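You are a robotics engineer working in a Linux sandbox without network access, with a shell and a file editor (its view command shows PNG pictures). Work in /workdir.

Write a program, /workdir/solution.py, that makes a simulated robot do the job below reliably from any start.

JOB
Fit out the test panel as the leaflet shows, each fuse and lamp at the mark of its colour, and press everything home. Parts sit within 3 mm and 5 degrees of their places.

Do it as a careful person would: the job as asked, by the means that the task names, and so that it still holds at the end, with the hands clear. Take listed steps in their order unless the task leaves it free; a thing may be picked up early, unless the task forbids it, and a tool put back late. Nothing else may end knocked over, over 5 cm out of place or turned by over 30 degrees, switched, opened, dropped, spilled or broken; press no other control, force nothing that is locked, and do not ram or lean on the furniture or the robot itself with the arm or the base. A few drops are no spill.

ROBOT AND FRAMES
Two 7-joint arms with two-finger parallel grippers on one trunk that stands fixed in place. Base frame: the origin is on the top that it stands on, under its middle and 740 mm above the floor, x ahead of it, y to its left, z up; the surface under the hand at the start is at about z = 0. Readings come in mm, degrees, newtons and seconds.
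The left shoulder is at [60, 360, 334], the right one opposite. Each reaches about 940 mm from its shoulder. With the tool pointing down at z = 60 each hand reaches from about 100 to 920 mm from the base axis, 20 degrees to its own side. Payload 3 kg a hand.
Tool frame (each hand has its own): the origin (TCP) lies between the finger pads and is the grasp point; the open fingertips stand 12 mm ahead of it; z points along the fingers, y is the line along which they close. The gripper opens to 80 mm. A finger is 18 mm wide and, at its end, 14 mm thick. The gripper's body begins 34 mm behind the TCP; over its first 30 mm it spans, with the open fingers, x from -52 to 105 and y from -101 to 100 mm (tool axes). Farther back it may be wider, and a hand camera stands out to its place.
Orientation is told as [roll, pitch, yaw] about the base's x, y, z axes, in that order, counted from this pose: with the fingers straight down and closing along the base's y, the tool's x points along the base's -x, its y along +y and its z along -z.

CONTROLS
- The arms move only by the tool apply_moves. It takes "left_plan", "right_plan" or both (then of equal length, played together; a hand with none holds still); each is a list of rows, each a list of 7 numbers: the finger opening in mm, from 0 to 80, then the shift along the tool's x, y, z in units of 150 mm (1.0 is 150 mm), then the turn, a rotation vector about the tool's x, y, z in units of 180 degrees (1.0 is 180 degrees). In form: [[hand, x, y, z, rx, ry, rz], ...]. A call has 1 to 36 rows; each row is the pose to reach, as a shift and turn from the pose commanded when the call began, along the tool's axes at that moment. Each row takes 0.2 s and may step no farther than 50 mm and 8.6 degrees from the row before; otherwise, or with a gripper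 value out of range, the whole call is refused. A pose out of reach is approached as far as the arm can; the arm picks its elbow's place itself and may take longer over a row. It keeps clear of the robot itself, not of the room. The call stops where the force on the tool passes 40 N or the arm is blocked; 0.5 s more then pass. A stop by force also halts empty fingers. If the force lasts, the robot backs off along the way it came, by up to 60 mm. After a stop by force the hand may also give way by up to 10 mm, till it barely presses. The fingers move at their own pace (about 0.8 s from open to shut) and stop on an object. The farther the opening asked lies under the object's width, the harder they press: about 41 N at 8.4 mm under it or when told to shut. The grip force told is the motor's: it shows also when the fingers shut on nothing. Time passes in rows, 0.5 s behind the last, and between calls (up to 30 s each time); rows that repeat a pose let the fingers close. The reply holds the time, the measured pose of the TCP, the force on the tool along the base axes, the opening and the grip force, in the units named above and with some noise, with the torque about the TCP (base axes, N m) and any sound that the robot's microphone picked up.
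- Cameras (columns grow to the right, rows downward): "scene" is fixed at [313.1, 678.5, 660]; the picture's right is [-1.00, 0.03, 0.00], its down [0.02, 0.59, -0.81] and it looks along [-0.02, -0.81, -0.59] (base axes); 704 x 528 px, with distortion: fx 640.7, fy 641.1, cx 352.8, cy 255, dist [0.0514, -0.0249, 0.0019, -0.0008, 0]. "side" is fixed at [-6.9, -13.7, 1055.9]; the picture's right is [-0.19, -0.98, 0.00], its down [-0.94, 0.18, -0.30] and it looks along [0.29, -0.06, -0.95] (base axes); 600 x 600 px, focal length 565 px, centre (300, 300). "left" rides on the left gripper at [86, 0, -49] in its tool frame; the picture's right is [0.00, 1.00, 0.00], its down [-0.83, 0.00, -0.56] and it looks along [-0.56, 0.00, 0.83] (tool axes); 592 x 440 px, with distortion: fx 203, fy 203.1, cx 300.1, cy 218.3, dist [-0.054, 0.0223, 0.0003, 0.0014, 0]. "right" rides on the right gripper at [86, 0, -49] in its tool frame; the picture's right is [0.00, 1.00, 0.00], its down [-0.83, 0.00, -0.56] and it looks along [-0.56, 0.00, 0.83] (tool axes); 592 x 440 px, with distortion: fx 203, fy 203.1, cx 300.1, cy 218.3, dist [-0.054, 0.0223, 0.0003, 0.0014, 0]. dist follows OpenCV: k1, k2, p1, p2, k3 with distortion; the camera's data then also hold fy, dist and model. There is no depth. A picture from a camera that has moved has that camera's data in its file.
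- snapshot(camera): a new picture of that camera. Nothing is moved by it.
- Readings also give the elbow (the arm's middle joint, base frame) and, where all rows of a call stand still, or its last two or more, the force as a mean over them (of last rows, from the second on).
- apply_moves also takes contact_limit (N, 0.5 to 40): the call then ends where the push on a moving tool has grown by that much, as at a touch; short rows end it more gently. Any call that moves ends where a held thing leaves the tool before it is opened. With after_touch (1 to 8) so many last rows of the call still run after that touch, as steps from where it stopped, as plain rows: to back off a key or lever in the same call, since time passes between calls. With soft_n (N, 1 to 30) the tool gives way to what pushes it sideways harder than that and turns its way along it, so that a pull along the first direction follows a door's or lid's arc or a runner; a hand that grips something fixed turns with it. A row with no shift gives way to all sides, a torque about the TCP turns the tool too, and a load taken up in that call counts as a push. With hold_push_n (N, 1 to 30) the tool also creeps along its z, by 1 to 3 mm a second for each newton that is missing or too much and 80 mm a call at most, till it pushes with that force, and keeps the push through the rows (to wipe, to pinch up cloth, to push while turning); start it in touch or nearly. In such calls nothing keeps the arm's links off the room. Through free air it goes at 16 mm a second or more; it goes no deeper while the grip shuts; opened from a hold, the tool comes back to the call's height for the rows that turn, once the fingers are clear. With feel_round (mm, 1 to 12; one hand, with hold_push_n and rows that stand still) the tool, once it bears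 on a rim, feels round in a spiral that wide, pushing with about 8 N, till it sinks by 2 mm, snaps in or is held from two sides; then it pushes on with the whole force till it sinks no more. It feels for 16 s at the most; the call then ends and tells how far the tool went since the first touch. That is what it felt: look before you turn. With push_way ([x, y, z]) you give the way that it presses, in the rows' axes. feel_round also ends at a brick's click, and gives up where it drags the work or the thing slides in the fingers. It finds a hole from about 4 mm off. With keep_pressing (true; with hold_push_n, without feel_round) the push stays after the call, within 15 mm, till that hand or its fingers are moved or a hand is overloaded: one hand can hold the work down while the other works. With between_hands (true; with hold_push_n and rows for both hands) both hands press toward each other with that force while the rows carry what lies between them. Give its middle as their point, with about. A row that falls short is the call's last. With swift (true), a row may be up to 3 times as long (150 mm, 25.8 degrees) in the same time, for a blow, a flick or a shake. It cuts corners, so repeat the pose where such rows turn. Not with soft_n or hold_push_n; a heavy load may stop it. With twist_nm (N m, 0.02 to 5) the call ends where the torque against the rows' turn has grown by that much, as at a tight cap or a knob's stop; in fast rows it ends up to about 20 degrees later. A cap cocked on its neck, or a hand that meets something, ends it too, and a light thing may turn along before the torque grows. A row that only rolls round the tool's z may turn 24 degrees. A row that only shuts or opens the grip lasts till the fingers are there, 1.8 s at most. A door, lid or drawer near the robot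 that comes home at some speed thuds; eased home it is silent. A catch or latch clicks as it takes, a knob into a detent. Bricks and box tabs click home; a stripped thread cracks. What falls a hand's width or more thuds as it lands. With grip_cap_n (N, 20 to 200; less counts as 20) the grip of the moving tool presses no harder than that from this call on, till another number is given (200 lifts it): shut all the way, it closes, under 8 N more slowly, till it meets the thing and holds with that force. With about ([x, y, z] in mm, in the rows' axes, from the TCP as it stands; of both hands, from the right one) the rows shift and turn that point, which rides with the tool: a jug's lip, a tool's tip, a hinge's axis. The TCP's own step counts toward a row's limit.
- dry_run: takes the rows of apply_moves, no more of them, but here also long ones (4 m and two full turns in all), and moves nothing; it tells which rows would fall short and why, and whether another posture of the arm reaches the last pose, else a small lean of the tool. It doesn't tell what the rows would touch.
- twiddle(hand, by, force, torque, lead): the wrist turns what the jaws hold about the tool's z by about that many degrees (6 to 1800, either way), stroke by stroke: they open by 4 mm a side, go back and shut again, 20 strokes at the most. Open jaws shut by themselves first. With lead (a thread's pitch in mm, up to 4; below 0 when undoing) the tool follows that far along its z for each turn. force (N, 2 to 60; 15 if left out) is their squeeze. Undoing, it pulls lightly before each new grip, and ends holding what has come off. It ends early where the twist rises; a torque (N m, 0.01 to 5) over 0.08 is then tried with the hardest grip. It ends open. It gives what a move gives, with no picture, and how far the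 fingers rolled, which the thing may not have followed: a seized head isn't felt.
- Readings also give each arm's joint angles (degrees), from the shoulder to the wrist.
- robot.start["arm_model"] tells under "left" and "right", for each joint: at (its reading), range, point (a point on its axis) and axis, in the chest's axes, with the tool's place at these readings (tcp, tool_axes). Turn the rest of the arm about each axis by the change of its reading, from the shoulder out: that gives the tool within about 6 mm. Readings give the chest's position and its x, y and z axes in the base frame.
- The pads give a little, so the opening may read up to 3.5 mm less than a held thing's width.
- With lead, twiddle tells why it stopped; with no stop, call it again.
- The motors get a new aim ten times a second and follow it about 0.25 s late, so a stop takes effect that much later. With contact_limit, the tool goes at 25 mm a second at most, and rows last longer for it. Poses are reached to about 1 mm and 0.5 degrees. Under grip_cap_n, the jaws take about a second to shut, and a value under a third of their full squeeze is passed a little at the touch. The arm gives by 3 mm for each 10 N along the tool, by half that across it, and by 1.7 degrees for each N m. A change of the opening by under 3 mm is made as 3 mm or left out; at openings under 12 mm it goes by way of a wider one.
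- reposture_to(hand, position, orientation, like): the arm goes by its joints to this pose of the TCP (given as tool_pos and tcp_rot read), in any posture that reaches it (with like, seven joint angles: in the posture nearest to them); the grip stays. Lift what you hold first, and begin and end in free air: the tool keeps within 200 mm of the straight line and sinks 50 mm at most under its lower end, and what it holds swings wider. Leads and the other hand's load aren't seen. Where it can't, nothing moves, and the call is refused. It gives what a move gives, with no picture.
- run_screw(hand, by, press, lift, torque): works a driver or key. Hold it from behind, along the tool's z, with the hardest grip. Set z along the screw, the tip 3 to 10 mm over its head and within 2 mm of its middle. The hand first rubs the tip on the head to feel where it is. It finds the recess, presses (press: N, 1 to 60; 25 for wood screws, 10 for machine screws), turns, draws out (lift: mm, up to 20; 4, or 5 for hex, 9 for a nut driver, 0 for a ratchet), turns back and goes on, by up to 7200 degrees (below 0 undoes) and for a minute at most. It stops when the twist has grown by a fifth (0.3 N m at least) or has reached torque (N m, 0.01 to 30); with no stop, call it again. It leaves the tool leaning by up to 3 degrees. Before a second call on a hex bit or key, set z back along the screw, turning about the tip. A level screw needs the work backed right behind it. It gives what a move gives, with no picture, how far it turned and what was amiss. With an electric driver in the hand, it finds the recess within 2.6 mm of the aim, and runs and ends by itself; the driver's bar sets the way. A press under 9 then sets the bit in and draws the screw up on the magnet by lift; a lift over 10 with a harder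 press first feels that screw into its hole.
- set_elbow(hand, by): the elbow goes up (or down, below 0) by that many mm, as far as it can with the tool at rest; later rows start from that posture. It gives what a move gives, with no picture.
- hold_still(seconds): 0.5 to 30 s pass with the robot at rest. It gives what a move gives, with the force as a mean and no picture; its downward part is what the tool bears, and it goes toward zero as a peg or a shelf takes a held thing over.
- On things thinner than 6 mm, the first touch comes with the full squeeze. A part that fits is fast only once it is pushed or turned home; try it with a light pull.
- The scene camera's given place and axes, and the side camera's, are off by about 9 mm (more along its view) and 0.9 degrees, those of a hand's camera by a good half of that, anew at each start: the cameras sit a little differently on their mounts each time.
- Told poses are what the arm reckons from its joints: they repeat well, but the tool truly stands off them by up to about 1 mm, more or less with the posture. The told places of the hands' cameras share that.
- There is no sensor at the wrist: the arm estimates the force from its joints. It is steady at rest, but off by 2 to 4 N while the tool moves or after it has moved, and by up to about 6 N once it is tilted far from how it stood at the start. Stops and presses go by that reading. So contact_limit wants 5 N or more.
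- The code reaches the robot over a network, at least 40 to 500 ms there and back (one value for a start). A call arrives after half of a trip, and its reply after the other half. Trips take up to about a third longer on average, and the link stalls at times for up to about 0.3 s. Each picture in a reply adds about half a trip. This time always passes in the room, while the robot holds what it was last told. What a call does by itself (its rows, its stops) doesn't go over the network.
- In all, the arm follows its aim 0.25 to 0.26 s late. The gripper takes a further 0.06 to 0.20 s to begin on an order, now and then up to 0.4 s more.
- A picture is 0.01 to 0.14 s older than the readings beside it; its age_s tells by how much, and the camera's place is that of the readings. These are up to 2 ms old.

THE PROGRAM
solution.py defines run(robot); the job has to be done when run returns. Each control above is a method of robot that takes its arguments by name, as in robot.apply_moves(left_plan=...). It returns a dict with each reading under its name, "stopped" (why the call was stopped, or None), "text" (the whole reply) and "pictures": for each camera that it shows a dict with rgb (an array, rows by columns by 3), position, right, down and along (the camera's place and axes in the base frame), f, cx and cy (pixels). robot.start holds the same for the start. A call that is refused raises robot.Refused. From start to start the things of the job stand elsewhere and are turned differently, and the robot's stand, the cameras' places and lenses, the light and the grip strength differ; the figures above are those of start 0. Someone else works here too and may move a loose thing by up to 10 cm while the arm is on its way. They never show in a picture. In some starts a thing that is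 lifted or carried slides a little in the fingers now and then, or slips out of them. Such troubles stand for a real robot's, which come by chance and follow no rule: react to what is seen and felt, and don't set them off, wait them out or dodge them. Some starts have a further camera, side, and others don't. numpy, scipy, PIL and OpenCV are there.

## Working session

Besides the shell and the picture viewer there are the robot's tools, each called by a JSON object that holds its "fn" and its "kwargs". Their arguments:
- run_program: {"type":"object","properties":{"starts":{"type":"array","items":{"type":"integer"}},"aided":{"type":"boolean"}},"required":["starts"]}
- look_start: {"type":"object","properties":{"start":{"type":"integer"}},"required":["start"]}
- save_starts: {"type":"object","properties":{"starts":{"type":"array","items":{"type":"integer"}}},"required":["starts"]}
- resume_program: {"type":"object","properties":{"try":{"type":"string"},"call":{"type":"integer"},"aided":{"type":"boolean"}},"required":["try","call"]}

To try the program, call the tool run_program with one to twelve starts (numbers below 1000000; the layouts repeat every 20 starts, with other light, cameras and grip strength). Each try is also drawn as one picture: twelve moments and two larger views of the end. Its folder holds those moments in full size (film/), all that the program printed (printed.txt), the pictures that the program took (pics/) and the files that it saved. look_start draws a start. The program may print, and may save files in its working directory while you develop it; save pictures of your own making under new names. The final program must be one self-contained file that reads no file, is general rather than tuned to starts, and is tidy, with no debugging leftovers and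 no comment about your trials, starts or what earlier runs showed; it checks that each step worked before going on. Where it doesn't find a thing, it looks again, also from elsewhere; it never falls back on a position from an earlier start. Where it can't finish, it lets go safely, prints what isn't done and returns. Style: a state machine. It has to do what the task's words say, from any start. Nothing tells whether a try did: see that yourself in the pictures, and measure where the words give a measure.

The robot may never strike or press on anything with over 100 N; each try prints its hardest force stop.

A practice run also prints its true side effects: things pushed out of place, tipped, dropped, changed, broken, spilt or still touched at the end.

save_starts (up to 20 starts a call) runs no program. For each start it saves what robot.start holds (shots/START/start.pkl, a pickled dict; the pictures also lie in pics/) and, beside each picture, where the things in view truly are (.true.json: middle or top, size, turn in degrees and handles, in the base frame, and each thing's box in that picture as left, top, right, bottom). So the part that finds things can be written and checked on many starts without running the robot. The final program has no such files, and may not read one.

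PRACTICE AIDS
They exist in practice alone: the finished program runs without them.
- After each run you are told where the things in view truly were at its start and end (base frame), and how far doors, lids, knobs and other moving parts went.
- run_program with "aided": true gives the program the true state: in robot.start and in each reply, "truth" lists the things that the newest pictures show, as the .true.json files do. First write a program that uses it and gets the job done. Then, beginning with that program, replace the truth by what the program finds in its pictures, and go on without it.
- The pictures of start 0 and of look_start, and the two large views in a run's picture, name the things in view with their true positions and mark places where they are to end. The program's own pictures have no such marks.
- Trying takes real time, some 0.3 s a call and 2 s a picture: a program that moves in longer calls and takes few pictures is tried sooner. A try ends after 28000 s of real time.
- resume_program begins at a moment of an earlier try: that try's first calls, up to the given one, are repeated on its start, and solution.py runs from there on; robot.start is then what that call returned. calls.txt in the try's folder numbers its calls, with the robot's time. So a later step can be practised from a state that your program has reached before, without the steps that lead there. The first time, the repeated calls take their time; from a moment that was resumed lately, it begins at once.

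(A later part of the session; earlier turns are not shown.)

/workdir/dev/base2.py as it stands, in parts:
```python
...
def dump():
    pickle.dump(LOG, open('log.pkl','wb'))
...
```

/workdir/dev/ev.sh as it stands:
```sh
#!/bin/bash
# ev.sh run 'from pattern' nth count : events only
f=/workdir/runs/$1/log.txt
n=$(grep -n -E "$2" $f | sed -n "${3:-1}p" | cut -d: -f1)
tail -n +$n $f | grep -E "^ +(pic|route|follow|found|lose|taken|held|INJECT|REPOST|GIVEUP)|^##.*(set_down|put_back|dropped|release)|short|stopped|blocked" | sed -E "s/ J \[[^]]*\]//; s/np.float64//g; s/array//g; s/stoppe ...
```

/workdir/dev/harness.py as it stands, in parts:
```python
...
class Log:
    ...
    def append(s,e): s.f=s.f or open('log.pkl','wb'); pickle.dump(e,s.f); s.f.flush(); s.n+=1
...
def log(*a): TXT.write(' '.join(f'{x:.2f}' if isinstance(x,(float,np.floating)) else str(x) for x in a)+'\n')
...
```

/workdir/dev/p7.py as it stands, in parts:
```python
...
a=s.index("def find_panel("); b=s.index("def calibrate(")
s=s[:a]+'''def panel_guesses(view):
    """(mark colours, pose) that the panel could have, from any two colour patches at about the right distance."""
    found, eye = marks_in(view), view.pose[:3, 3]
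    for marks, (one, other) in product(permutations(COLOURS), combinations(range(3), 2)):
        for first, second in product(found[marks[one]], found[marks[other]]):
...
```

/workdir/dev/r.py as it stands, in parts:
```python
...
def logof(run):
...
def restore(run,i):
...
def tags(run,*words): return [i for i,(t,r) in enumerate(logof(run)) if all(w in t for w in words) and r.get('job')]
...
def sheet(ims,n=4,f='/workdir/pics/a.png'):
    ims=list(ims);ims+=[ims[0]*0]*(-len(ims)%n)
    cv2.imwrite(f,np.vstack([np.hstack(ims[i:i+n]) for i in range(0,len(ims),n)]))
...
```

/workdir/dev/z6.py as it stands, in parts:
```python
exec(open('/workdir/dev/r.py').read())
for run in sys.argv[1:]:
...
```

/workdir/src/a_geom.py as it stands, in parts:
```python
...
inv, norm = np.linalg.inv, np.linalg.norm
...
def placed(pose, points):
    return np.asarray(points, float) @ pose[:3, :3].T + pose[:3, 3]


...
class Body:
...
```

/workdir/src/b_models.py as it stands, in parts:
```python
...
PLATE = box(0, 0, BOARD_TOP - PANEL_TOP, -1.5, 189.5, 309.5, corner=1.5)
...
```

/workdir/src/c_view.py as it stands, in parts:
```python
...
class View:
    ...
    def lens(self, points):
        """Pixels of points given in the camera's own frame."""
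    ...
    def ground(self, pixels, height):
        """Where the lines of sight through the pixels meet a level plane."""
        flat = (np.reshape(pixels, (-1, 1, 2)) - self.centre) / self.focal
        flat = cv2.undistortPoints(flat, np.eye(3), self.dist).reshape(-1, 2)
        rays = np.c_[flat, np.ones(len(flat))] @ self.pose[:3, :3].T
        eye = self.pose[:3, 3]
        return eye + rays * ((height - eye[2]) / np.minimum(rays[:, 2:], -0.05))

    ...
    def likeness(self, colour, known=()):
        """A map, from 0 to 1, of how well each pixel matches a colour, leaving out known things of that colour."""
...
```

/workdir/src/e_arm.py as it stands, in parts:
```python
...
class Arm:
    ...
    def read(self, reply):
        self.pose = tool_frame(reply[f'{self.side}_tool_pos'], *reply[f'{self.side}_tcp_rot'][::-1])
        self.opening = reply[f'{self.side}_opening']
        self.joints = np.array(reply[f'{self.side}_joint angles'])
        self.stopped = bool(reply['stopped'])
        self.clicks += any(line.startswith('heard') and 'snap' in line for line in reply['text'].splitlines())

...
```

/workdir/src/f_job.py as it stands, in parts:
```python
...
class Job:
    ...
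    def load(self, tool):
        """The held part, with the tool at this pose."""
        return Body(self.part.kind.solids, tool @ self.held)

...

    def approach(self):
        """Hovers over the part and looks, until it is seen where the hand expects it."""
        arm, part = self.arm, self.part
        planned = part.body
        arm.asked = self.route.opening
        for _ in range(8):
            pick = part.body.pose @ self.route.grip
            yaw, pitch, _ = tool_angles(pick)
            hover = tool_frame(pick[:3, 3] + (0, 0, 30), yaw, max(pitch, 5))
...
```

{"fn": "run_program", "kwargs": {"starts": [19,28,30,31,32,33,34,35,36,37,38,39]}}

```text
start 19: the program ran to its end; ended at 580 s after 396 calls; force stops 0; side effects: none; picture: runs/024_start19/film.png
truly, at the start (base frame, mm): big can capacitor middle [325.0, -355.0, 47.0], turned -90.0 degrees; small can capacitor middle [325.0, -435.0, 41.0], turned -90.0 degrees; red fuse middle [280.0, 159.0, 24.0], turned -90.0 degrees; yellow fuse middle [280.0, 94.0, 24.0], turned -90.0 degrees; blue fuse middle [280.0, 224.0, 24.0], turned -90.0 degrees; porcelain fuse cover middle [400.0, 225.0, 33.0], turned -90.0 degrees; porcelain fuse cover middle [400.0, 160.0, 33.0], turned -90.0 degrees; porcelain fuse cover middle [400.0, 95.0, 33.0], turned -90.0 degrees; red pilot lamp middle [205.0, 95.0, 31.0], turned -90.0 degrees; yellow pilot lamp middle [205.0, 225.0, 31.0], turned -90.0 degrees; blue pilot lamp middle [205.0, 160.0, 31.0], turned -90.0 degrees; mushroom knob middle [410.0, -395.0, 25.0], turned -90.0 degrees; plug-in relay middle [235.0, -355.0, 40.0], turned -90.0 degrees; plug-in relay middle [235.0, -435.0, 40.0], turned -90.0 degrees; test panel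 leaflet middle [595.0, -120.0, 133.0], turned -90.0 degrees; panel parts board middle [325.0, -120.0, 13.0], turned -90.0 degrees
truly, at the end (base frame, mm): big can capacitor middle [338.0, -179.0, 71.0], turned -90.0 degrees; small can capacitor middle [338.0, -242.0, 65.0], turned -90.0 degrees; red fuse middle [241.0, 1.0, 56.0], turned -90.0 degrees; yellow fuse middle [240.0, -57.0, 56.0], turned -90.0 degrees; blue fuse middle [240.0, -115.0, 56.0], turned -90.0 degrees; porcelain fuse cover middle [240.0, 1.0, 57.0], turned -90.0 degrees; porcelain fuse cover middle [240.0, -115.0, 57.0], turned -90.0 degrees; porcelain fuse cover middle [240.0, -57.0, 57.0], turned -90.0 degrees; red pilot lamp middle [338.0, 1.0, 56.0], turned -90.0 degrees; yellow pilot lamp middle [338.0, -57.0, 56.0], turned -90.0 degrees; blue pilot lamp middle [338.0, -115.0, 56.0], turned -89.0 degrees; mushroom knob middle [278.0, -211.0, 59.0], turned -90.0 degrees; plug-in relay middle [219.0, -242.0, 66.0], turned -90.0 degrees; plug-in relay middle [218.0, -179.0, 65.0], turned -90.0 degrees; towel middle [123.0, 600.0, 20.0], its own corners [[53.0, 642.0, 1.0], [11.0, 548.0, 16.0], [268.0, 559.0, 1.0], [219.0, 688.0, 1.0]], 28% lying open; test panel middle [280.0, -121.0, 36.0], turned -90.0 degrees
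All parts are fitted and pressed home.

start 28: the program ran to its end; ended at 512 s after 379 calls; force stops 0; side effects: none; picture: runs/024_start28/film.png
truly, at the start (base frame, mm): big can capacitor middle [325.0, -355.0, 47.0], turned -90.0 degrees; small can capacitor middle [325.0, -435.0, 41.0], turned -90.0 degrees; red fuse middle [280.0, 159.0, 24.0], turned -90.0 degrees; yellow fuse middle [280.0, 94.0, 24.0], turned -90.0 degrees; blue fuse middle [280.0, 224.0, 24.0], turned -90.0 degrees; porcelain fuse cover middle [400.0, 225.0, 33.0], turned -90.0 degrees; porcelain fuse cover middle [400.0, 160.0, 33.0], turned -90.0 degrees; porcelain fuse cover middle [400.0, 95.0, 33.0], turned -90.0 degrees; red pilot lamp middle [205.0, 95.0, 31.0], turned -90.0 degrees; yellow pilot lamp middle [205.0, 225.0, 31.0], turned -90.0 degrees; blue pilot lamp middle [205.0, 160.0, 31.0], turned -90.0 degrees; mushroom knob middle [410.0, -395.0, 25.0], turned -90.0 degrees; plug-in relay middle [235.0, -355.0, 40.0], turned -90.0 degrees; plug-in relay middle [235.0, -435.0, 40.0], turned -90.0 degrees; test panel leaflet middle [595.0, -120.0, 133.0], turned -90.0 degrees; panel parts board middle [325.0, -120.0, 13.0], turned -90.0 degrees
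truly, at the end (base frame, mm): big can capacitor middle [338.0, -178.0, 71.0], turned -90.0 degrees; small can capacitor middle [338.0, -242.0, 65.0], turned -90.0 degrees; red fuse middle [241.0, 2.0, 56.0], turned -90.0 degrees; yellow fuse middle [241.0, -56.0, 56.0], turned -90.0 degrees; blue fuse middle [241.0, -114.0, 56.0], turned -90.0 degrees; porcelain fuse cover middle [240.0, 2.0, 57.0], turned -90.0 degrees; porcelain fuse cover middle [240.0, -114.0, 57.0], turned -90.0 degrees; porcelain fuse cover middle [240.0, -56.0, 57.0], turned -90.0 degrees; red pilot lamp middle [338.0, 2.0, 56.0], turned -90.0 degrees; yellow pilot lamp middle [338.0, -56.0, 56.0], turned -88.0 degrees; blue pilot lamp middle [338.0, -114.0, 56.0], turned -90.0 degrees; mushroom knob middle [278.0, -210.0, 59.0], turned -90.0 degrees; plug-in relay middle [218.0, -242.0, 65.0], turned -90.0 degrees; plug-in relay middle [218.0, -178.0, 65.0], turned -90.0 degrees; towel middle [123.0, 600.0, 20.0], its own corners [[53.0, 643.0, 1.0], [10.0, 548.0, 16.0], [268.0, 559.0, 1.0], [219.0, 689.0, 1.0]], 28% lying open; test panel middle [280.0, -120.0, 36.0], turned -90.0 degrees
All parts are fitted and pressed home.

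start 30: the program ran to its end; ended at 530 s after 388 calls; force stops 0; side effects: none; picture: runs/024_start30/film.png
truly, at the start (base frame, mm): big can capacitor middle [325.0, -355.0, 47.0], turned -90.0 degrees; small can capacitor middle [325.0, -435.0, 41.0], turned -90.0 degrees; red fuse middle [280.0, 159.0, 24.0], turned -90.0 degrees; yellow fuse middle [280.0, 94.0, 24.0], turned -90.0 degrees; blue fuse middle [280.0, 224.0, 24.0], turned -90.0 degrees; porcelain fuse cover middle [400.0, 225.0, 33.0], turned -90.0 degrees; porcelain fuse cover middle [400.0, 160.0, 33.0], turned -90.0 degrees; porcelain fuse cover middle [400.0, 95.0, 33.0], turned -90.0 degrees; red pilot lamp middle [205.0, 95.0, 31.0], turned -90.0 degrees; yellow pilot lamp middle [205.0, 225.0, 31.0], turned -90.0 degrees; blue pilot lamp middle [205.0, 160.0, 31.0], turned -90.0 degrees; mushroom knob middle [410.0, -395.0, 25.0], turned -90.0 degrees; plug-in relay middle [235.0, -355.0, 40.0], turned -90.0 degrees; plug-in relay middle [235.0, -435.0, 40.0], turned -90.0 degrees; test panel leaflet middle [595.0, -120.0, 133.0], turned -90.0 degrees
truly, at the end (base frame, mm): big can capacitor middle [338.0, -178.0, 71.0], turned -91.0 degrees; small can capacitor middle [338.0, -242.0, 65.0], turned -90.0 degrees; red fuse middle [241.0, 2.0, 56.0], turned -90.0 degrees; yellow fuse middle [240.0, -56.0, 56.0], turned -90.0 degrees; blue fuse middle [241.0, -114.0, 56.0], turned -90.0 degrees; porcelain fuse cover middle [240.0, 2.0, 57.0], turned -90.0 degrees; porcelain fuse cover middle [240.0, -56.0, 57.0], turned -90.0 degrees; porcelain fuse cover middle [240.0, -114.0, 57.0], turned -90.0 degrees; red pilot lamp middle [338.0, 2.0, 56.0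], turned -90.0 degrees; yellow pilot lamp middle [338.0, -56.0, 56.0], turned -90.0 degrees; blue pilot lamp middle [338.0, -114.0, 56.0], turned -89.0 degrees; mushroom knob middle [278.0, -210.0, 59.0], turned -90.0 degrees; plug-in relay middle [218.0, -242.0, 65.0], turned -90.0 degrees; plug-in relay middle [218.0, -178.0, 65.0], turned -90.0 degrees; towel middle [123.0, 600.0, 20.0], its own corners [[53.0, 643.0, 1.0], [10.0, 548.0, 16.0], [268.0, 559.0, 1.0], [219.0, 689.0, 1.0]], 28% lying open; test panel middle [280.0, -120.0, 36.0], turned -90.0 degrees
All parts are fitted and pressed home.
yellow lamp: PA+=

start 31: the program ran to its end; ended at 690 s after 454 calls; force stops 0; side effects: none; picture: runs/024_start31/film.png
truly, at the start (base frame, mm): big can capacitor middle [325.0, -355.0, 47.0], turned -90.0 degrees; small can capacitor middle [325.0, -435.0, 41.0], turned -90.0 degrees; red fuse middle [280.0, 159.0, 24.0], turned -90.0 degrees; yellow fuse middle [280.0, 94.0, 24.0], turned -90.0 degrees; blue fuse middle [280.0, 224.0, 24.0], turned -90.0 degrees; porcelain fuse cover middle [400.0, 225.0, 33.0], turned -90.0 degrees; porcelain fuse cover middle [400.0, 160.0, 33.0], turned -90.0 degrees; porcelain fuse cover middle [400.0, 95.0, 33.0], turned -90.0 degrees; red pilot lamp middle [205.0, 95.0, 31.0], turned -90.0 degrees; yellow pilot lamp middle [205.0, 225.0, 31.0], turned -90.0 degrees; blue pilot lamp middle [205.0, 160.0, 31.0], turned -90.0 degrees; mushroom knob middle [410.0, -395.0, 25.0], turned -90.0 degrees; plug-in relay middle [235.0, -355.0, 40.0], turned -90.0 degrees; plug-in relay middle [235.0, -435.0, 40.0], turned -90.0 degrees; test panel leaflet middle [595.0, -120.0, 133.0], turned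 -90.0 degrees; panel parts board middle [325.0, -120.0, 13.0], turned -90.0 degrees
truly, at the end (base frame, mm): big can capacitor middle [338.0, -178.0, 71.0], turned -91.0 degrees; small can capacitor middle [338.0, -242.0, 65.0], turned -91.0 degrees; red fuse middle [241.0, 2.0, 56.0], turned -90.0 degrees; yellow fuse middle [241.0, -56.0, 56.0], turned -90.0 degrees; blue fuse middle [241.0, -114.0, 56.0], turned -90.0 degrees; porcelain fuse cover middle [240.0, -56.0, 57.0], turned -90.0 degrees; porcelain fuse cover middle [240.0, -114.0, 57.0], turned -90.0 degrees; porcelain fuse cover middle [240.0, 2.0, 57.0], turned -90.0 degrees; red pilot lamp middle [338.0, 2.0, 56.0], turned -90.0 degrees; yellow pilot lamp middle [338.0, -56.0, 56.0], turned -89.0 degrees; blue pilot lamp middle [338.0, -114.0, 56.0], turned -90.0 degrees; mushroom knob middle [278.0, -210.0, 59.0], turned -91.0 degrees; plug-in relay middle [218.0, -178.0, 65.0], turned -90.0 degrees; plug-in relay middle [235.0, -435.0, 40.0], turned -90.0 degrees; towel middle [123.0, 600.0, 20.0], its own corners [[53.0, 643.0, 1.0], [10.0, 548.0, 16.0], [268.0, 559.0, 1.0], [219.0, 689.0, 1.0]], 28% lying open; test panel middle [280.0, -120.0, 36.0], turned -90.0 degrees
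The relay was not found.
Not done: relay
small capacitor: PA!!PS+=
relay: PSRZ

start 32: the program ran to its end; ended at 562 s after 400 calls; force stops 0; side effects: none; picture: runs/024_start32/film.png
truly, at the start (base frame, mm): big can capacitor middle [325.0, -355.0, 47.0], turned -90.0 degrees; small can capacitor middle [325.0, -435.0, 41.0], turned -90.0 degrees; red fuse middle [280.0, 159.0, 24.0], turned -90.0 degrees; yellow fuse middle [280.0, 94.0, 24.0], turned -90.0 degrees; blue fuse middle [280.0, 224.0, 24.0], turned -90.0 degrees; porcelain fuse cover middle [400.0, 225.0, 33.0], turned -90.0 degrees; porcelain fuse cover middle [400.0, 160.0, 33.0], turned -90.0 degrees; porcelain fuse cover middle [400.0, 95.0, 33.0], turned -90.0 degrees; red pilot lamp middle [205.0, 95.0, 31.0], turned -90.0 degrees; yellow pilot lamp middle [205.0, 225.0, 31.0], turned -90.0 degrees; blue pilot lamp middle [205.0, 160.0, 31.0], turned -90.0 degrees; mushroom knob middle [410.0, -395.0, 25.0], turned -90.0 degrees; plug-in relay middle [235.0, -355.0, 40.0], turned -90.0 degrees; plug-in relay middle [235.0, -435.0, 40.0], turned -90.0 degrees; test panel leaflet middle [595.0, -120.0, 133.0], turned -90.0 degrees
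truly, at the end (base frame, mm): big can capacitor middle [338.0, -178.0, 71.0], turned -90.0 degrees; small can capacitor middle [338.0, -242.0, 65.0], turned -90.0 degrees; red fuse middle [241.0, 2.0, 56.0], turned -90.0 degrees; yellow fuse middle [241.0, -56.0, 56.0], turned -90.0 degrees; blue fuse middle [241.0, -114.0, 56.0], turned -90.0 degrees; porcelain fuse cover middle [240.0, -56.0, 57.0], turned -90.0 degrees; porcelain fuse cover middle [240.0, -114.0, 57.0], turned -90.0 degrees; porcelain fuse cover middle [240.0, 2.0, 57.0], turned -90.0 degrees; red pilot lamp middle [338.0, 2.0, 56.0], turned -91.0 degrees; yellow pilot lamp middle [338.0, -56.0, 56.0], turned -90.0 degrees; blue pilot lamp middle [338.0, -114.0, 56.0], turned -90.0 degrees; mushroom knob middle [278.0, -210.0, 59.0], turned -90.0 degrees; plug-in relay middle [218.0, -242.0, 65.0], turned -90.0 degrees; plug-in relay middle [218.0, -178.0, 65.0], turned -90.0 degrees; towel middle [123.0, 600.0, 20.0], its own corners [[53.0, 643.0, 1.0], [10.0, 548.0, 16.0], [268.0, 559.0, 1.0], [219.0, 689.0, 1.0]], 28% lying open; test panel middle [280.0, -120.0, 36.0], turned -90.0 degrees
All parts are fitted and pressed home.

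start 33: the program ran to its end; ended at 705 s after 529 calls; force stops 0; side effects: none; picture: runs/024_start33/film.png
truly, at the start (base frame, mm): big can capacitor middle [325.0, -355.0, 47.0], turned -90.0 degrees; small can capacitor middle [325.0, -435.0, 41.0], turned -90.0 degrees; red fuse middle [280.0, 159.0, 24.0], turned -90.0 degrees; yellow fuse middle [280.0, 94.0, 24.0], turned -90.0 degrees; blue fuse middle [280.0, 224.0, 24.0], turned -90.0 degrees; porcelain fuse cover middle [400.0, 225.0, 33.0], turned -90.0 degrees; porcelain fuse cover middle [400.0, 160.0, 33.0], turned -90.0 degrees; porcelain fuse cover middle [400.0, 95.0, 33.0], turned -90.0 degrees; red pilot lamp middle [205.0, 95.0, 31.0], turned -90.0 degrees; yellow pilot lamp middle [205.0, 225.0, 31.0], turned -90.0 degrees; blue pilot lamp middle [205.0, 160.0, 31.0], turned -90.0 degrees; mushroom knob middle [410.0, -395.0, 25.0], turned -90.0 degrees; plug-in relay middle [235.0, -355.0, 40.0], turned -90.0 degrees; plug-in relay middle [235.0, -435.0, 40.0], turned -90.0 degrees; test panel leaflet middle [595.0, -120.0, 133.0], turned -90.0 degrees; panel parts board middle [325.0, -120.0, 13.0], turned -90.0 degrees
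truly, at the end (base frame, mm): big can capacitor middle [338.0, -177.0, 71.0], turned -90.0 degrees; small can capacitor middle [338.0, -241.0, 65.0], turned -89.0 degrees; red fuse middle [240.0, 2.0, 56.0], turned -90.0 degrees; yellow fuse middle [241.0, -56.0, 56.0], turned -90.0 degrees; blue fuse middle [241.0, -114.0, 56.0], turned -90.0 degrees; porcelain fuse cover middle [240.0, 2.0, 57.0], turned -90.0 degrees; porcelain fuse cover middle [240.0, -56.0, 57.0], turned -90.0 degrees; porcelain fuse cover middle [240.0, -114.0, 57.0], turned -90.0 degrees; red pilot lamp middle [338.0, 3.0, 56.0], turned -88.0 degrees; yellow pilot lamp middle [338.0, -55.0, 56.0], turned -86.0 degrees; blue pilot lamp middle [338.0, -113.0, 56.0], turned -87.0 degrees; mushroom knob middle [278.0, -209.0, 59.0], turned -89.0 degrees; plug-in relay middle [218.0, -178.0, 65.0], turned -90.0 degrees; plug-in relay middle [218.0, -242.0, 65.0], turned -90.0 degrees; towel middle [123.0, 600.0, 20.0], its own corners [[53.0, 643.0, 1.0], [10.0, 548.0, 16.0], [268.0, 559.0, 1.0], [219.0, 689.0, 1.0]], 28% lying open; test panel middle [280.0, -119.0, 36.0], turned -90.0 degrees
All parts are fitted and pressed home.
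blue fuse: PAPA!!PS+=
red fuse: PAPAGPAPA+=
small capacitor: +aFC=
knob: +XPS(395,-367,28 t0 h-0)+=

start 34: the program ran to its end; ended at 590 s after 434 calls; force stops 0; side effects: none; picture: runs/024_start34/film.png
truly, at the start (base frame, mm): big can capacitor middle [325.0, -355.0, 47.0], turned -90.0 degrees; small can capacitor middle [325.0, -435.0, 41.0], turned -90.0 degrees; red fuse middle [280.0, 159.0, 24.0], turned -90.0 degrees; yellow fuse middle [280.0, 94.0, 24.0], turned -90.0 degrees; blue fuse middle [280.0, 224.0, 24.0], turned -90.0 degrees; porcelain fuse cover middle [400.0, 225.0, 33.0], turned -90.0 degrees; porcelain fuse cover middle [400.0, 160.0, 33.0], turned -90.0 degrees; porcelain fuse cover middle [400.0, 95.0, 33.0], turned -90.0 degrees; red pilot lamp middle [205.0, 95.0, 31.0], turned -90.0 degrees; yellow pilot lamp middle [205.0, 225.0, 31.0], turned -90.0 degrees; blue pilot lamp middle [205.0, 160.0, 31.0], turned -90.0 degrees; mushroom knob middle [410.0, -395.0, 25.0], turned -90.0 degrees; plug-in relay middle [235.0, -355.0, 40.0], turned -90.0 degrees; plug-in relay middle [235.0, -435.0, 40.0], turned -90.0 degrees; test panel leaflet middle [595.0, -120.0, 133.0], turned -90.0 degrees; test panel middle [280.0, -120.0, 36.0], turned -90.0 degrees
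truly, at the end (base frame, mm): big can capacitor middle [338.0, -178.0, 71.0], turned -90.0 degrees; small can capacitor middle [338.0, -242.0, 65.0], turned -90.0 degrees; red fuse middle [240.0, 2.0, 56.0], turned -90.0 degrees; yellow fuse middle [241.0, -56.0, 56.0], turned -90.0 degrees; blue fuse middle [241.0, -114.0, 56.0], turned -90.0 degrees; porcelain fuse cover middle [240.0, 2.0, 57.0], turned -90.0 degrees; porcelain fuse cover middle [240.0, -114.0, 57.0], turned -90.0 degrees; porcelain fuse cover middle [240.0, -56.0, 57.0], turned -90.0 degrees; red pilot lamp middle [338.0, 2.0, 56.0], turned -90.0 degrees; yellow pilot lamp middle [338.0, -56.0, 56.0], turned -87.0 degrees; blue pilot lamp middle [338.0, -114.0, 56.0], turned -88.0 degrees; mushroom knob middle [278.0, -210.0, 59.0], turned -89.0 degrees; plug-in relay middle [218.0, -242.0, 65.0], turned -90.0 degrees; plug-in relay middle [218.0, -178.0, 65.0], turned -90.0 degrees; towel middle [123.0, 600.0, 20.0], its own corners [[53.0, 643.0, 1.0], [10.0, 548.0, 16.0], [268.0, 559.0, 1.0], [219.0, 689.0, 1.0]], 28% lying open; test panel middle [280.0, -120.0, 36.0], turned -90.0 degrees
All parts are fitted and pressed home.
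yellow fuse: PA!PS+=
yellow lamp: PA+=

start 35: the program ran to its end; ended at 561 s after 415 calls; force stops 0; side effects: none; picture: runs/024_start35/film.png
truly, at the start (base frame, mm): big can capacitor middle [325.0, -355.0, 47.0], turned -90.0 degrees; small can capacitor middle [325.0, -435.0, 41.0], turned -90.0 degrees; red fuse middle [280.0, 159.0, 24.0], turned -90.0 degrees; yellow fuse middle [280.0, 94.0, 24.0], turned -90.0 degrees; blue fuse middle [280.0, 224.0, 24.0], turned -90.0 degrees; porcelain fuse cover middle [400.0, 225.0, 33.0], turned -90.0 degrees; porcelain fuse cover middle [400.0, 160.0, 33.0], turned -90.0 degrees; porcelain fuse cover middle [400.0, 95.0, 33.0], turned -90.0 degrees; red pilot lamp middle [205.0, 95.0, 31.0], turned -90.0 degrees; yellow pilot lamp middle [205.0, 225.0, 31.0], turned -90.0 degrees; blue pilot lamp middle [205.0, 160.0, 31.0], turned -90.0 degrees; mushroom knob middle [410.0, -395.0, 25.0], turned -90.0 degrees; plug-in relay middle [235.0, -355.0, 40.0], turned -90.0 degrees; plug-in relay middle [235.0, -435.0, 40.0], turned -90.0 degrees; test panel leaflet middle [595.0, -120.0, 133.0], turned -90.0 degrees; test panel middle [280.0, -120.0, 36.0], turned -90.0 degrees
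truly, at the end (base frame, mm): big can capacitor middle [338.0, -178.0, 71.0], turned -89.0 degrees; small can capacitor middle [338.0, -242.0, 65.0], turned -90.0 degrees; red fuse middle [241.0, 2.0, 56.0], turned -90.0 degrees; yellow fuse middle [239.0, -56.0, 56.0], turned -90.0 degrees; blue fuse middle [241.0, -114.0, 56.0], turned -90.0 degrees; porcelain fuse cover middle [240.0, 2.0, 57.0], turned -90.0 degrees; porcelain fuse cover middle [240.0, -114.0, 57.0], turned -90.0 degrees; porcelain fuse cover middle [240.0, -56.0, 57.0], turned -90.0 degrees; red pilot lamp middle [338.0, 2.0, 56.0], turned -26.0 degrees; yellow pilot lamp middle [338.0, -56.0, 56.0], turned -89.0 degrees; blue pilot lamp middle [338.0, -114.0, 56.0], turned -89.0 degrees; mushroom knob middle [278.0, -210.0, 59.0], turned -90.0 degrees; plug-in relay middle [218.0, -242.0, 65.0], turned -90.0 degrees; plug-in relay middle [218.0, -178.0, 65.0], turned -90.0 degrees; towel middle [123.0, 600.0, 20.0], its own corners [[53.0, 643.0, 1.0], [10.0, 548.0, 16.0], [268.0, 559.0, 1.0], [219.0, 689.0, 1.0]], 28% lying open; test panel middle [280.0, -120.0, 36.0], turned -90.0 degrees
All parts are fitted and pressed home.
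red fuse: PA+=

start 36: the program ran to its end; ended at 344 s after 226 calls; force stops 0; side effects: none; picture: runs/024_start36/film.png
truly, at the start (base frame, mm): big can capacitor middle [325.0, -355.0, 47.0], turned -90.0 degrees; small can capacitor middle [325.0, -435.0, 41.0], turned -90.0 degrees; red fuse middle [280.0, 159.0, 24.0], turned -90.0 degrees; yellow fuse middle [280.0, 94.0, 24.0], turned -90.0 degrees; blue fuse middle [280.0, 224.0, 24.0], turned -90.0 degrees; porcelain fuse cover middle [400.0, 225.0, 33.0], turned -90.0 degrees; porcelain fuse cover middle [400.0, 160.0, 33.0], turned -90.0 degrees; porcelain fuse cover middle [400.0, 95.0, 33.0], turned -90.0 degrees; red pilot lamp middle [205.0, 95.0, 31.0], turned -90.0 degrees; yellow pilot lamp middle [205.0, 225.0, 31.0], turned -90.0 degrees; blue pilot lamp middle [205.0, 160.0, 31.0], turned -90.0 degrees; mushroom knob middle [410.0, -395.0, 25.0], turned -90.0 degrees; plug-in relay middle [235.0, -355.0, 40.0], turned -90.0 degrees; plug-in relay middle [235.0, -435.0, 40.0], turned -90.0 degrees; test panel leaflet middle [595.0, -120.0, 133.0], turned -90.0 degrees; panel parts board middle [325.0, -120.0, 13.0], turned -90.0 degrees
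truly, at the end (base frame, mm): big can capacitor middle [325.0, -355.0, 47.0], turned -90.0 degrees; small can capacitor middle [325.0, -435.0, 41.0], turned -90.0 degrees; red fuse middle [240.0, 2.0, 56.0], turned -90.0 degrees; yellow fuse middle [241.0, -56.0, 56.0], turned -90.0 degrees; blue fuse middle [241.0, -114.0, 56.0], turned -90.0 degrees; porcelain fuse cover middle [243.0, 1.0, 62.0], turned -90.0 degrees; porcelain fuse cover middle [240.0, -114.0, 57.0], turned -90.0 degrees; porcelain fuse cover middle [240.0, -56.0, 57.0], turned -90.0 degrees; red pilot lamp middle [205.0, 95.0, 31.0], turned -90.0 degrees; yellow pilot lamp middle [205.0, 225.0, 31.0], turned -90.0 degrees; blue pilot lamp middle [205.0, 160.0, 31.0], turned -90.0 degrees; mushroom knob middle [410.0, -395.0, 25.0], turned -90.0 degrees; plug-in relay middle [235.0, -355.0, 40.0], turned -90.0 degrees; plug-in relay middle [235.0, -435.0, 40.0], turned -90.0 degrees; towel middle [123.0, 600.0, 20.0], its own corners [[53.0, 643.0, 1.0], [10.0, 548.0, 16.0], [268.0, 559.0, 1.0], [219.0, 689.0, 1.0]], 28% lying open; test panel middle [280.0, -120.0, 36.0], turned -90.0 degrees
The fuse cover was not found.
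Not done: fuse cover, blue lamp, yellow lamp, red lamp, small capacitor, big capacitor, knob, relay, relay
fuse cover: +aXPSZ

start 37: the program ran to its end; ended at 682 s after 424 calls; force stops 0; side effects: none; picture: runs/024_start37/film.png
truly, at the start (base frame, mm): big can capacitor middle [325.0, -355.0, 47.0], turned -90.0 degrees; small can capacitor middle [325.0, -435.0, 41.0], turned -90.0 degrees; red fuse middle [280.0, 159.0, 24.0], turned -90.0 degrees; yellow fuse middle [280.0, 94.0, 24.0], turned -90.0 degrees; blue fuse middle [280.0, 224.0, 24.0], turned -90.0 degrees; porcelain fuse cover middle [400.0, 225.0, 33.0], turned -90.0 degrees; porcelain fuse cover middle [400.0, 160.0, 33.0], turned -90.0 degrees; porcelain fuse cover middle [400.0, 95.0, 33.0], turned -90.0 degrees; red pilot lamp middle [205.0, 95.0, 31.0], turned -90.0 degrees; yellow pilot lamp middle [205.0, 225.0, 31.0], turned -90.0 degrees; blue pilot lamp middle [205.0, 160.0, 31.0], turned -90.0 degrees; mushroom knob middle [410.0, -395.0, 25.0], turned -90.0 degrees; plug-in relay middle [235.0, -355.0, 40.0], turned -90.0 degrees; plug-in relay middle [235.0, -435.0, 40.0], turned -90.0 degrees; test panel leaflet middle [595.0, -120.0, 133.0], turned -90.0 degrees; test panel middle [280.0, -120.0, 36.0], turned -90.0 degrees
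truly, at the end (base frame, mm): big can capacitor middle [338.0, -178.0, 71.0], turned -90.0 degrees; small can capacitor middle [338.0, -242.0, 65.0], turned -90.0 degrees; red fuse middle [241.0, 2.0, 56.0], turned -90.0 degrees; yellow fuse middle [241.0, -56.0, 56.0], turned -90.0 degrees; blue fuse middle [241.0, -114.0, 56.0], turned -90.0 degrees; porcelain fuse cover middle [240.0, 2.0, 57.0], turned -90.0 degrees; porcelain fuse cover middle [240.0, -114.0, 57.0], turned -90.0 degrees; porcelain fuse cover middle [240.0, -56.0, 57.0], turned -90.0 degrees; red pilot lamp middle [338.0, 2.0, 56.0], turned -89.0 degrees; yellow pilot lamp middle [338.0, -56.0, 56.0], turned -89.0 degrees; blue pilot lamp middle [338.0, -114.0, 56.0], turned -87.0 degrees; mushroom knob middle [278.0, -210.0, 59.0], turned -90.0 degrees; plug-in relay middle [218.0, -242.0, 65.0], turned -90.0 degrees; plug-in relay middle [218.0, -178.0, 65.0], turned -90.0 degrees; test panel middle [280.0, -120.0, 36.0], turned -90.0 degrees; panel parts board middle [325.0, -120.0, 13.0], turned -90.0 degrees
All parts are fitted and pressed home.
blue fuse: PA+=
relay: +R=

start 38: the program ran to its end; ended at 598 s after 386 calls; force stops 0; side effects: none; picture: runs/024_start38/film.png
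truly, at the start (base frame, mm): big can capacitor middle [325.0, -355.0, 47.0], turned -90.0 degrees; small can capacitor middle [325.0, -435.0, 41.0], turned -90.0 degrees; red fuse middle [280.0, 159.0, 24.0], turned -90.0 degrees; yellow fuse middle [280.0, 94.0, 24.0], turned -90.0 degrees; blue fuse middle [280.0, 224.0, 24.0], turned -90.0 degrees; porcelain fuse cover middle [400.0, 225.0, 33.0], turned -90.0 degrees; porcelain fuse cover middle [400.0, 160.0, 33.0], turned -90.0 degrees; porcelain fuse cover middle [400.0, 95.0, 33.0], turned -90.0 degrees; red pilot lamp middle [205.0, 95.0, 31.0], turned -90.0 degrees; yellow pilot lamp middle [205.0, 225.0, 31.0], turned -90.0 degrees; blue pilot lamp middle [205.0, 160.0, 31.0], turned -90.0 degrees; mushroom knob middle [410.0, -395.0, 25.0], turned -90.0 degrees; plug-in relay middle [235.0, -355.0, 40.0], turned -90.0 degrees; plug-in relay middle [235.0, -435.0, 40.0], turned -90.0 degrees; test panel leaflet middle [595.0, -120.0, 133.0], turned -90.0 degrees; panel parts board middle [325.0, -120.0, 13.0], turned -90.0 degrees
truly, at the end (base frame, mm): big can capacitor middle [338.0, -178.0, 71.0], turned -90.0 degrees; small can capacitor middle [338.0, -242.0, 65.0], turned -90.0 degrees; red fuse middle [241.0, 2.0, 56.0], turned -90.0 degrees; yellow fuse middle [241.0, -56.0, 56.0], turned -90.0 degrees; blue fuse middle [241.0, -114.0, 56.0], turned -90.0 degrees; porcelain fuse cover middle [240.0, -56.0, 57.0], turned -90.0 degrees; porcelain fuse cover middle [240.0, -114.0, 57.0], turned -90.0 degrees; porcelain fuse cover middle [240.0, 2.0, 57.0], turned -90.0 degrees; red pilot lamp middle [338.0, 2.0, 56.0], turned -90.0 degrees; yellow pilot lamp middle [338.0, -56.0, 56.0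], turned -88.0 degrees; blue pilot lamp middle [338.0, -114.0, 56.0], turned -90.0 degrees; mushroom knob middle [278.0, -210.0, 59.0], turned -90.0 degrees; plug-in relay middle [218.0, -242.0, 65.0], turned -90.0 degrees; plug-in relay middle [218.0, -178.0, 65.0], turned -90.0 degrees; test panel middle [280.0, -120.0, 36.0], turned -90.0 degrees; panel parts board middle [325.0, -120.0, 13.0], turned -90.0 degrees
All parts are fitted and pressed home.

start 39: the program ran to its end; ended at 574 s after 382 calls; force stops 0; side effects: none; picture: runs/024_start39/film.png
truly, at the start (base frame, mm): big can capacitor middle [325.0, -355.0, 47.0], turned -90.0 degrees; small can capacitor middle [325.0, -435.0, 41.0], turned -90.0 degrees; red fuse middle [280.0, 159.0, 24.0], turned -90.0 degrees; yellow fuse middle [280.0, 94.0, 24.0], turned -90.0 degrees; blue fuse middle [280.0, 224.0, 24.0], turned -90.0 degrees; porcelain fuse cover middle [400.0, 225.0, 33.0], turned -90.0 degrees; porcelain fuse cover middle [400.0, 160.0, 33.0], turned -90.0 degrees; porcelain fuse cover middle [400.0, 95.0, 33.0], turned -90.0 degrees; red pilot lamp middle [205.0, 95.0, 31.0], turned -90.0 degrees; yellow pilot lamp middle [205.0, 225.0, 31.0], turned -90.0 degrees; blue pilot lamp middle [205.0, 160.0, 31.0], turned -90.0 degrees; mushroom knob middle [410.0, -395.0, 25.0], turned -90.0 degrees; plug-in relay middle [235.0, -355.0, 40.0], turned -90.0 degrees; plug-in relay middle [235.0, -435.0, 40.0], turned -90.0 degrees; test panel leaflet middle [595.0, -120.0, 133.0], turned -90.0 degrees
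truly, at the end (base frame, mm): big can capacitor middle [338.0, -178.0, 71.0], turned -90.0 degrees; small can capacitor middle [338.0, -242.0, 65.0], turned -90.0 degrees; red fuse middle [241.0, 2.0, 56.0], turned -90.0 degrees; yellow fuse middle [241.0, -56.0, 56.0], turned -90.0 degrees; blue fuse middle [241.0, -114.0, 56.0], turned -90.0 degrees; porcelain fuse cover middle [241.0, 2.0, 57.0], turned -90.0 degrees; porcelain fuse cover middle [240.0, -56.0, 57.0], turned -90.0 degrees; porcelain fuse cover middle [240.0, -114.0, 57.0], turned -90.0 degrees; red pilot lamp middle [339.0, 2.0, 56.0], turned -90.0 degrees; yellow pilot lamp middle [338.0, -56.0, 56.0], turned -90.0 degrees; blue pilot lamp middle [338.0, -114.0, 56.0], turned -90.0 degrees; mushroom knob middle [278.0, -210.0, 59.0], turned -90.0 degrees; plug-in relay middle [218.0, -242.0, 65.0], turned -90.0 degrees; plug-in relay middle [218.0, -178.0, 65.0], turned -90.0 degrees; towel middle [123.0, 600.0, 20.0], its own corners [[53.0, 643.0, 1.0], [10.0, 548.0, 16.0], [268.0, 559.0, 1.0], [219.0, 689.0, 1.0]], 28% lying open; test panel middle [280.0, -120.0, 36.0], turned -90.0 degrees
All parts are fitted and pressed home.
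```

```bash
cd /workdir && grep -h MEM runs/024*/log.txt | tr '\n' ' '; echo; grep -E "cal |found" runs/024_start31/log.txt | cut -c1-130 | tail -14; dev/ev.sh 024_start31 'small capacitor plan' 1 14; dev/ev.sh 024_start31 'relay search' 1 5; python - <<'EOF'
exec(open('/workdir/dev/r.py').read())
run='024_start31'
print(tags(run,'small capacitor','approach'),tags(run,'small capacitor','search'),tags(run,'relay','search'))
ims=[]
for i in tags(run,'small capacitor','approach')[:1]+tags(run,'small capacitor','search')[1:2]+tags(run,'relay','search')[2:3]:
    j,v=restore(run,i); im=v.raw[...,::-1].copy(); cv2.putText(im,str(i),(3,14),0,.5,(255,255,255)); ims.append(im)
for i in tags(run,'small capacitor','approach')[:1]+tags(run,'small capacitor','search')[1:2]+tags(run,'relay','search')[2:3]:
    j,v=restore(run,i); ims.append(cv2.cvtColor((v.likeness('orange')*255).astype(np.uint8),cv2.COLOR_GRAY2BGR))
sheet(ims,3)
EOF
```

```text
MEM 276.12 CPU 80.61 MEM 274.27 CPU 72.18 MEM 272.48 CPU 79.58 MEM 346.06 CPU 135.63 MEM 274.12 CPU 93.99 MEM 279.18 CPU 133.68 MEM 274.67 CPU 98.93 MEM 272.34 CPU 94.09 MEM 244.18 CPU 87.11 MEM 272.91 CPU 96.87 MEM 271.65 CPU 77.66 MEM 270.78 CPU 80.81 
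   found blue lamp (205,159,41 t0 h-0)
   found yellow lamp (205,224,41 t0 h0)
   found red lamp (205,94,41 t0 h0)
   found small capacitor (322,-437,44 t0 h0)
   found big capacitor (323,-356,52 t0 h-0)
   found knob (409,-397,29 t0 h0)
   found relay (232,-355,53 t0 h-1)
   found relay (231,-435,53 t0 h-1)
   found big capacitor (325,-356,52 t0 h-0)
   found relay None
   found relay None
   found relay None
   found relay None
   found relay None
 route (322,-437,44 t0 h0) stage 0 dry 5 effort 139 ('right',26,40,([322,-437,49,-15,15,-0]),([338,-243,73,-15,15,-0]))
72: follow 1 (325,-435,44 t0 h0) off 3.42 score 1.02
 lose big capacitor 0.30
 lose relay 0.22
 found big capacitor (325,-356,52 t0 h-0)
 found relay None
 found relay None
 found relay None
 route (325,-435,44 t0 h0) stage 0 dry 3 effort 139 ('right',26,40,([325,-435,49,-15,15,-0]),([338,-243,73,-15,15,-0]))
94: follow 1 (326,-435,44 t0 h0) off 0.49 score 0.97
95: taken score 0.90
96: held True [0.4 -0.4 -39.2 -0.1 0.3 15. ]
97: held True [0.5 -0.2 -39.3 0.2 0.1 15. ]
98: held True [0.4 -0.1 -39.2 0.3 0.1 15. ]
 REPOSTURE right 
 found relay None
 found relay None
[72, 94] [73, 74, 75, 76, 77, 78, 79, 80, 81, 82, 83, 84, 85, 86, 87, 88, 89, 90, 91, 92, 93] [122, 123, 124, 125, 126, 127, 128, 129, 130, 131, 132, 133, 134, 135, 136, 137, 138, 139]
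```

View /workdir/pics/a.png

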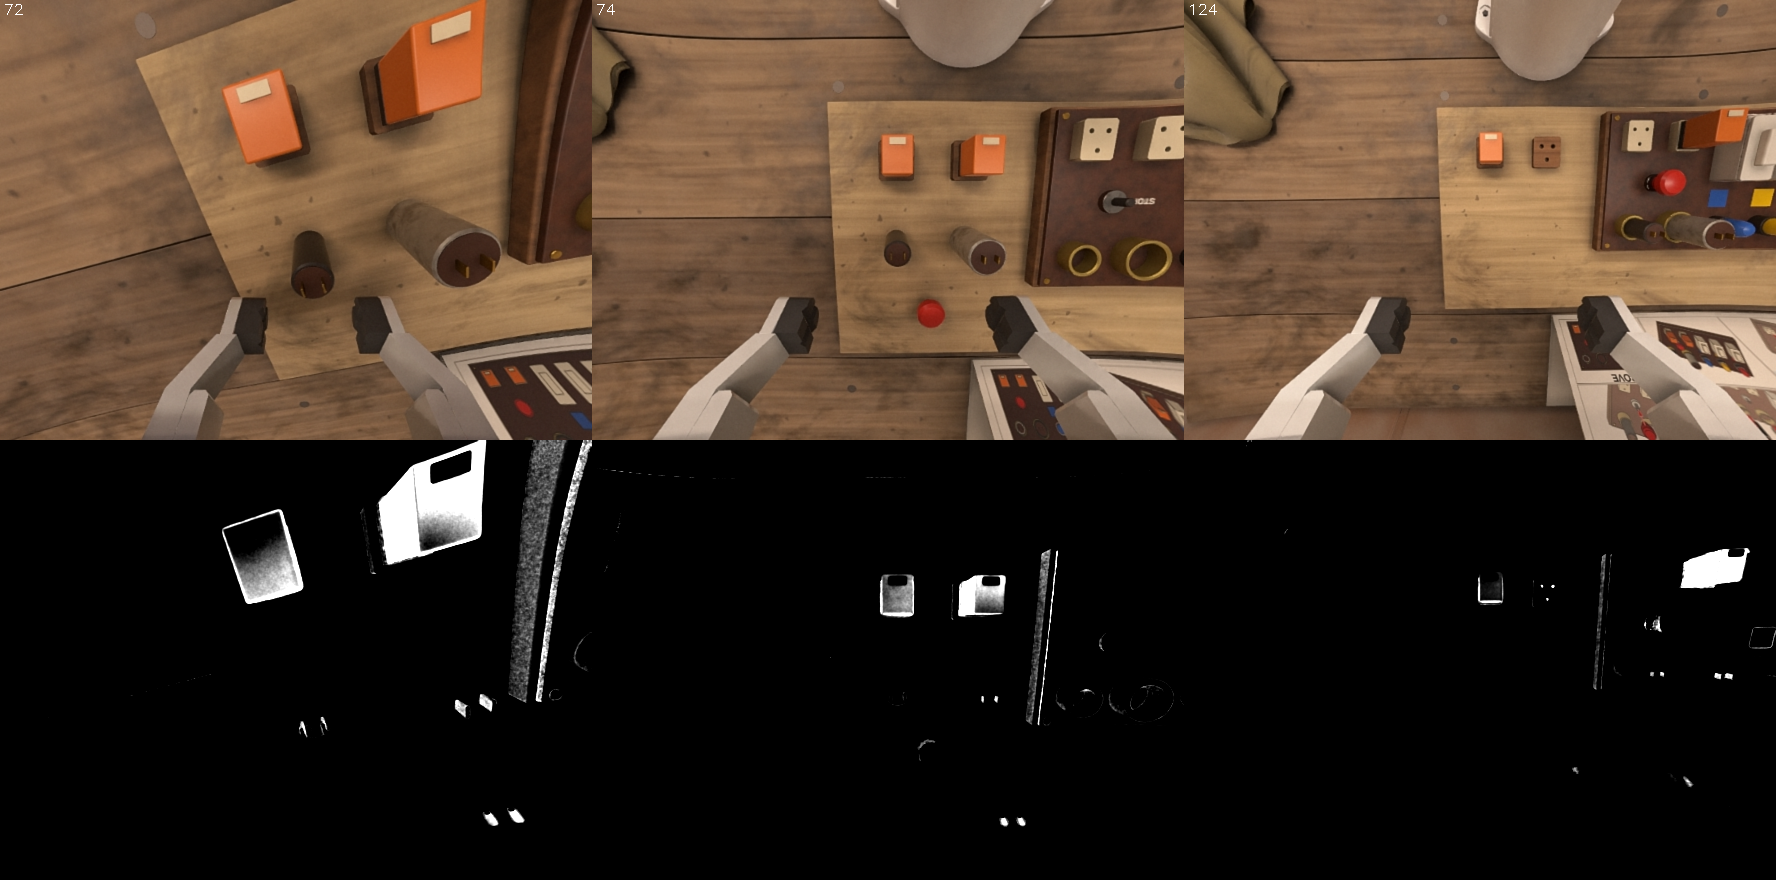

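```bash
cd /workdir && ls runs | tr '\n' ' '; cat > dev/c1.py <<'EOF'
# colour samples: pixels inside coloured solids and on the background
exec(open('/workdir/dev/r.py').read())
import os
rng=np.random.default_rng(0); D={}
runs=sorted(r for r in os.listdir('/workdir/runs') if r[:3] in('015','016','019','021','022','024') and os.path.exists(f'/workdir/runs/{r}/log.pkl'))
seen=set()
for run in runs[::-1]:
    if run[4:] in seen or run in('022_start28','023_start19'): continue
    seen.add(run[4:]); L=logof(run)
    idx=[i for i,(t,r) in enumerate(L) if r.get('job') and (t.endswith('approach') or t.endswith('grasp') or t.endswith('verify') or t.endswith('search'))]
    for i in idx:
        try: j,v=restore(run,i)
        except Exception as e: print(run,e); break
        bodies=[p.body for p in j.parts if p.body]
        rgb=v.rgb/v.camera.white; med=np.exp(np.median(np.log(rgb[...,1]+0.04)))
        allmask=np.zeros(rgb.shape[:2],np.uint8)
        def hull(b,s):
            m=np.zeros(rgb.shape[:2],np.uint8); q=placed(inv(v.pose)@b.pose,s.points)
            if q[:,2].min()>20: cv2.fillConvexPoly(m,cv2.convexHull(v.lens(q).round().astype(np.int32)),1)
            return m
        H=[(b,s,hull(b,s)) for b in bodies+[j.panel] for s in b.solids]
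        for b,s,m in H: allmask|=m
        free=v.free>0.99
        def add(key,m,n):
            px=rgb[(m>0)&free]
            if len(px)>30: D.setdefault(key,[]).append((run,i,med,px[rng.integers(len(px),size=n)]))
        for b,s,m in H:
            if s.colour and s.traced and m.any():
                rest=np.zeros_like(m)
                for b2,s2,m2 in H:
                    if s2 is not s and b2 is b and b is not j.panel and (s2.colour!=s.colour and (s2.colour and s2.planes is None or s2.colour=='white' or not s2.colour and s2.rims)) or b2 is not b and b2 is not j.panel: rest|=m2
                k=np.ones((9,9),np.uint8)
                name='panel' if b is j.panel else next(p.kind.name.split()[-1] if 'capac' not in p.kind.name else p.kind.name[:3] for p in j.parts if p.body is b)
                add((s.colour,name),cv2.erode(m,k)&~cv2.dilate(rest,k)&1,40)
        out=1-cv2.dilate(allmask,np.ones((15,15),np.uint8))
        plate=hull(Body([PLATE],j.panel.pose),PLATE)
        cols,rows=np.meshgrid(np.arange(0,v.size[0]),np.arange(0,v.size[1]))
        g=cv2.resize(v.ground(np.stack([cols[::4,::4],rows[::4,::4]],-1).astype(float),12).reshape(*cols[::4,::4].shape,3).astype(np.float32),tuple(v.size))
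        hold=np.zeros_like(plate)
        for h in j.holders:
            for s in h.solids: hold|=hull(h,s)
        board=(g[...,0]>175)&(g[...,0]<475)&(g[...,1]>-505)&(g[...,1]<265)
        add(('bg','plate'),out&plate,60); add(('bg','holder'),out&hold,30); add(('bg','board'),out&(1-plate)&(1-hold)&board,60); add(('bg','table'),out&(g[...,0]<475)&(g[...,0]>150)&~board&(np.abs(g[...,1])<700),40)
pickle.dump(D,open('/workdir/dev/colours.pkl','wb')); print(len(seen),{k:len(v) for k,v in D.items()})
EOF
timeout 560 python dev/c1.py | cut -c1-900
```

```text
010_start0 010_start10 010_start11 010_start18 010_start3 010_start7 010_start8 010_start9 011_start1 012_start1 012_start7 012_start8 012_start9 013_start8 014_start8 015_start1 015_start9 016_start0 016_start12 016_start13 016_start2 016_start3 016_start9 017_start12 017_start2 017_start3 018_start0 019_start0 019_start12 020_start12 020_start2 021_start0 021_start12 021_start14 021_start15 021_start16 021_start9 022_start17 022_start19 022_start20 022_start21 022_start22 022_start23 022_start24 022_start25 022_start26 022_start27 022_start28 022_start29 023_start19 024_start19 024_start28 024_start30 024_start31 024_start32 024_start33 024_start34 024_start35 024_start36 024_start37 024_start38 024_start39 32 {('blue', 'fuse'): 191, ('yellow', 'fuse'): 303, ('red', 'fuse'): 409, ('white', 'cover'): 4448, ('blue', 'lamp'): 744, ('yellow', 'lamp'): 674, ('red', 'lamp'): 875, ('bg', 'plate'): 1613, ('bg', 'holder'): 1734, ('bg', 'board'): 1783, ('bg', 'table'): 1759, ('grey', 'big'): 515, ('red', 'knob'): 1041, ('orange', 'relay'): 1186, ('black', 'relay'): 1218, ('red', 'panel'): 747, ('white', 'panel'): 2016, ('blue', 'panel'): 540, ('yellow', 'panel'): 569, ('black', 'sma'): 465, ('maroon', 'sma'): 351, ('brown', 'big'):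 325, ('white', 'relay'): 632}
```

```bash
cd /workdir && cat > dev/c2.py <<'EOF'
import pickle,numpy as np,cv2
D=pickle.load(open('/workdir/dev/colours.pkl','rb'))
keys=[('orange','relay'),('red','knob'),('red','lamp'),('red','fuse'),('yellow','lamp'),('yellow','fuse'),('yellow','panel'),('white','cover'),('grey','big'),('black','sma'),('maroon','sma'),('brown','big'),('bg','board'),('bg','table'),('bg','holder'),('bg','plate')]
ims=[]
for k in keys:
    px=np.vstack([e[3] for e in D[k]]); r,g,b=px.T
    hue=np.degrees(np.arctan2(np.sqrt(3)*(g-b),2*r-g-b)); sat=(px.max(1)-px.min(1))/(px.max(1)+0.04)
    H,_,_=np.histogram2d(sat,hue,bins=(50,50),range=((0,1),(-25,75)))
    im=cv2.applyColorMap((255*np.log1p(H[::-1]/H.sum()*3000)/np.log(300)).clip(0,255).astype(np.uint8),cv2.COLORMAP_INFERNO)
    im=cv2.resize(im,(250,250),interpolation=cv2.INTER_NEAREST)
    for h in (0,10,20,30,40,50,60): x=int((h+25)*2.5); im[:,x]=im[:,x]//2+50
    for s in (.2,.4,.6,.8): y=int(250-s*250); im[y]=im[y]//2+50
    cv2.putText(im,' '.join(k),(3,12),0,.45,(255,255,255)); im[:,-1]=255; im[-1]=255; ims.append(im)
cv2.imwrite('/workdir/pics/a.png',np.vstack([np.hstack(ims[i:i+4]) for i in range(0,16,4)]))
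EOF
python dev/c2.py
```

```text
(no output)
```

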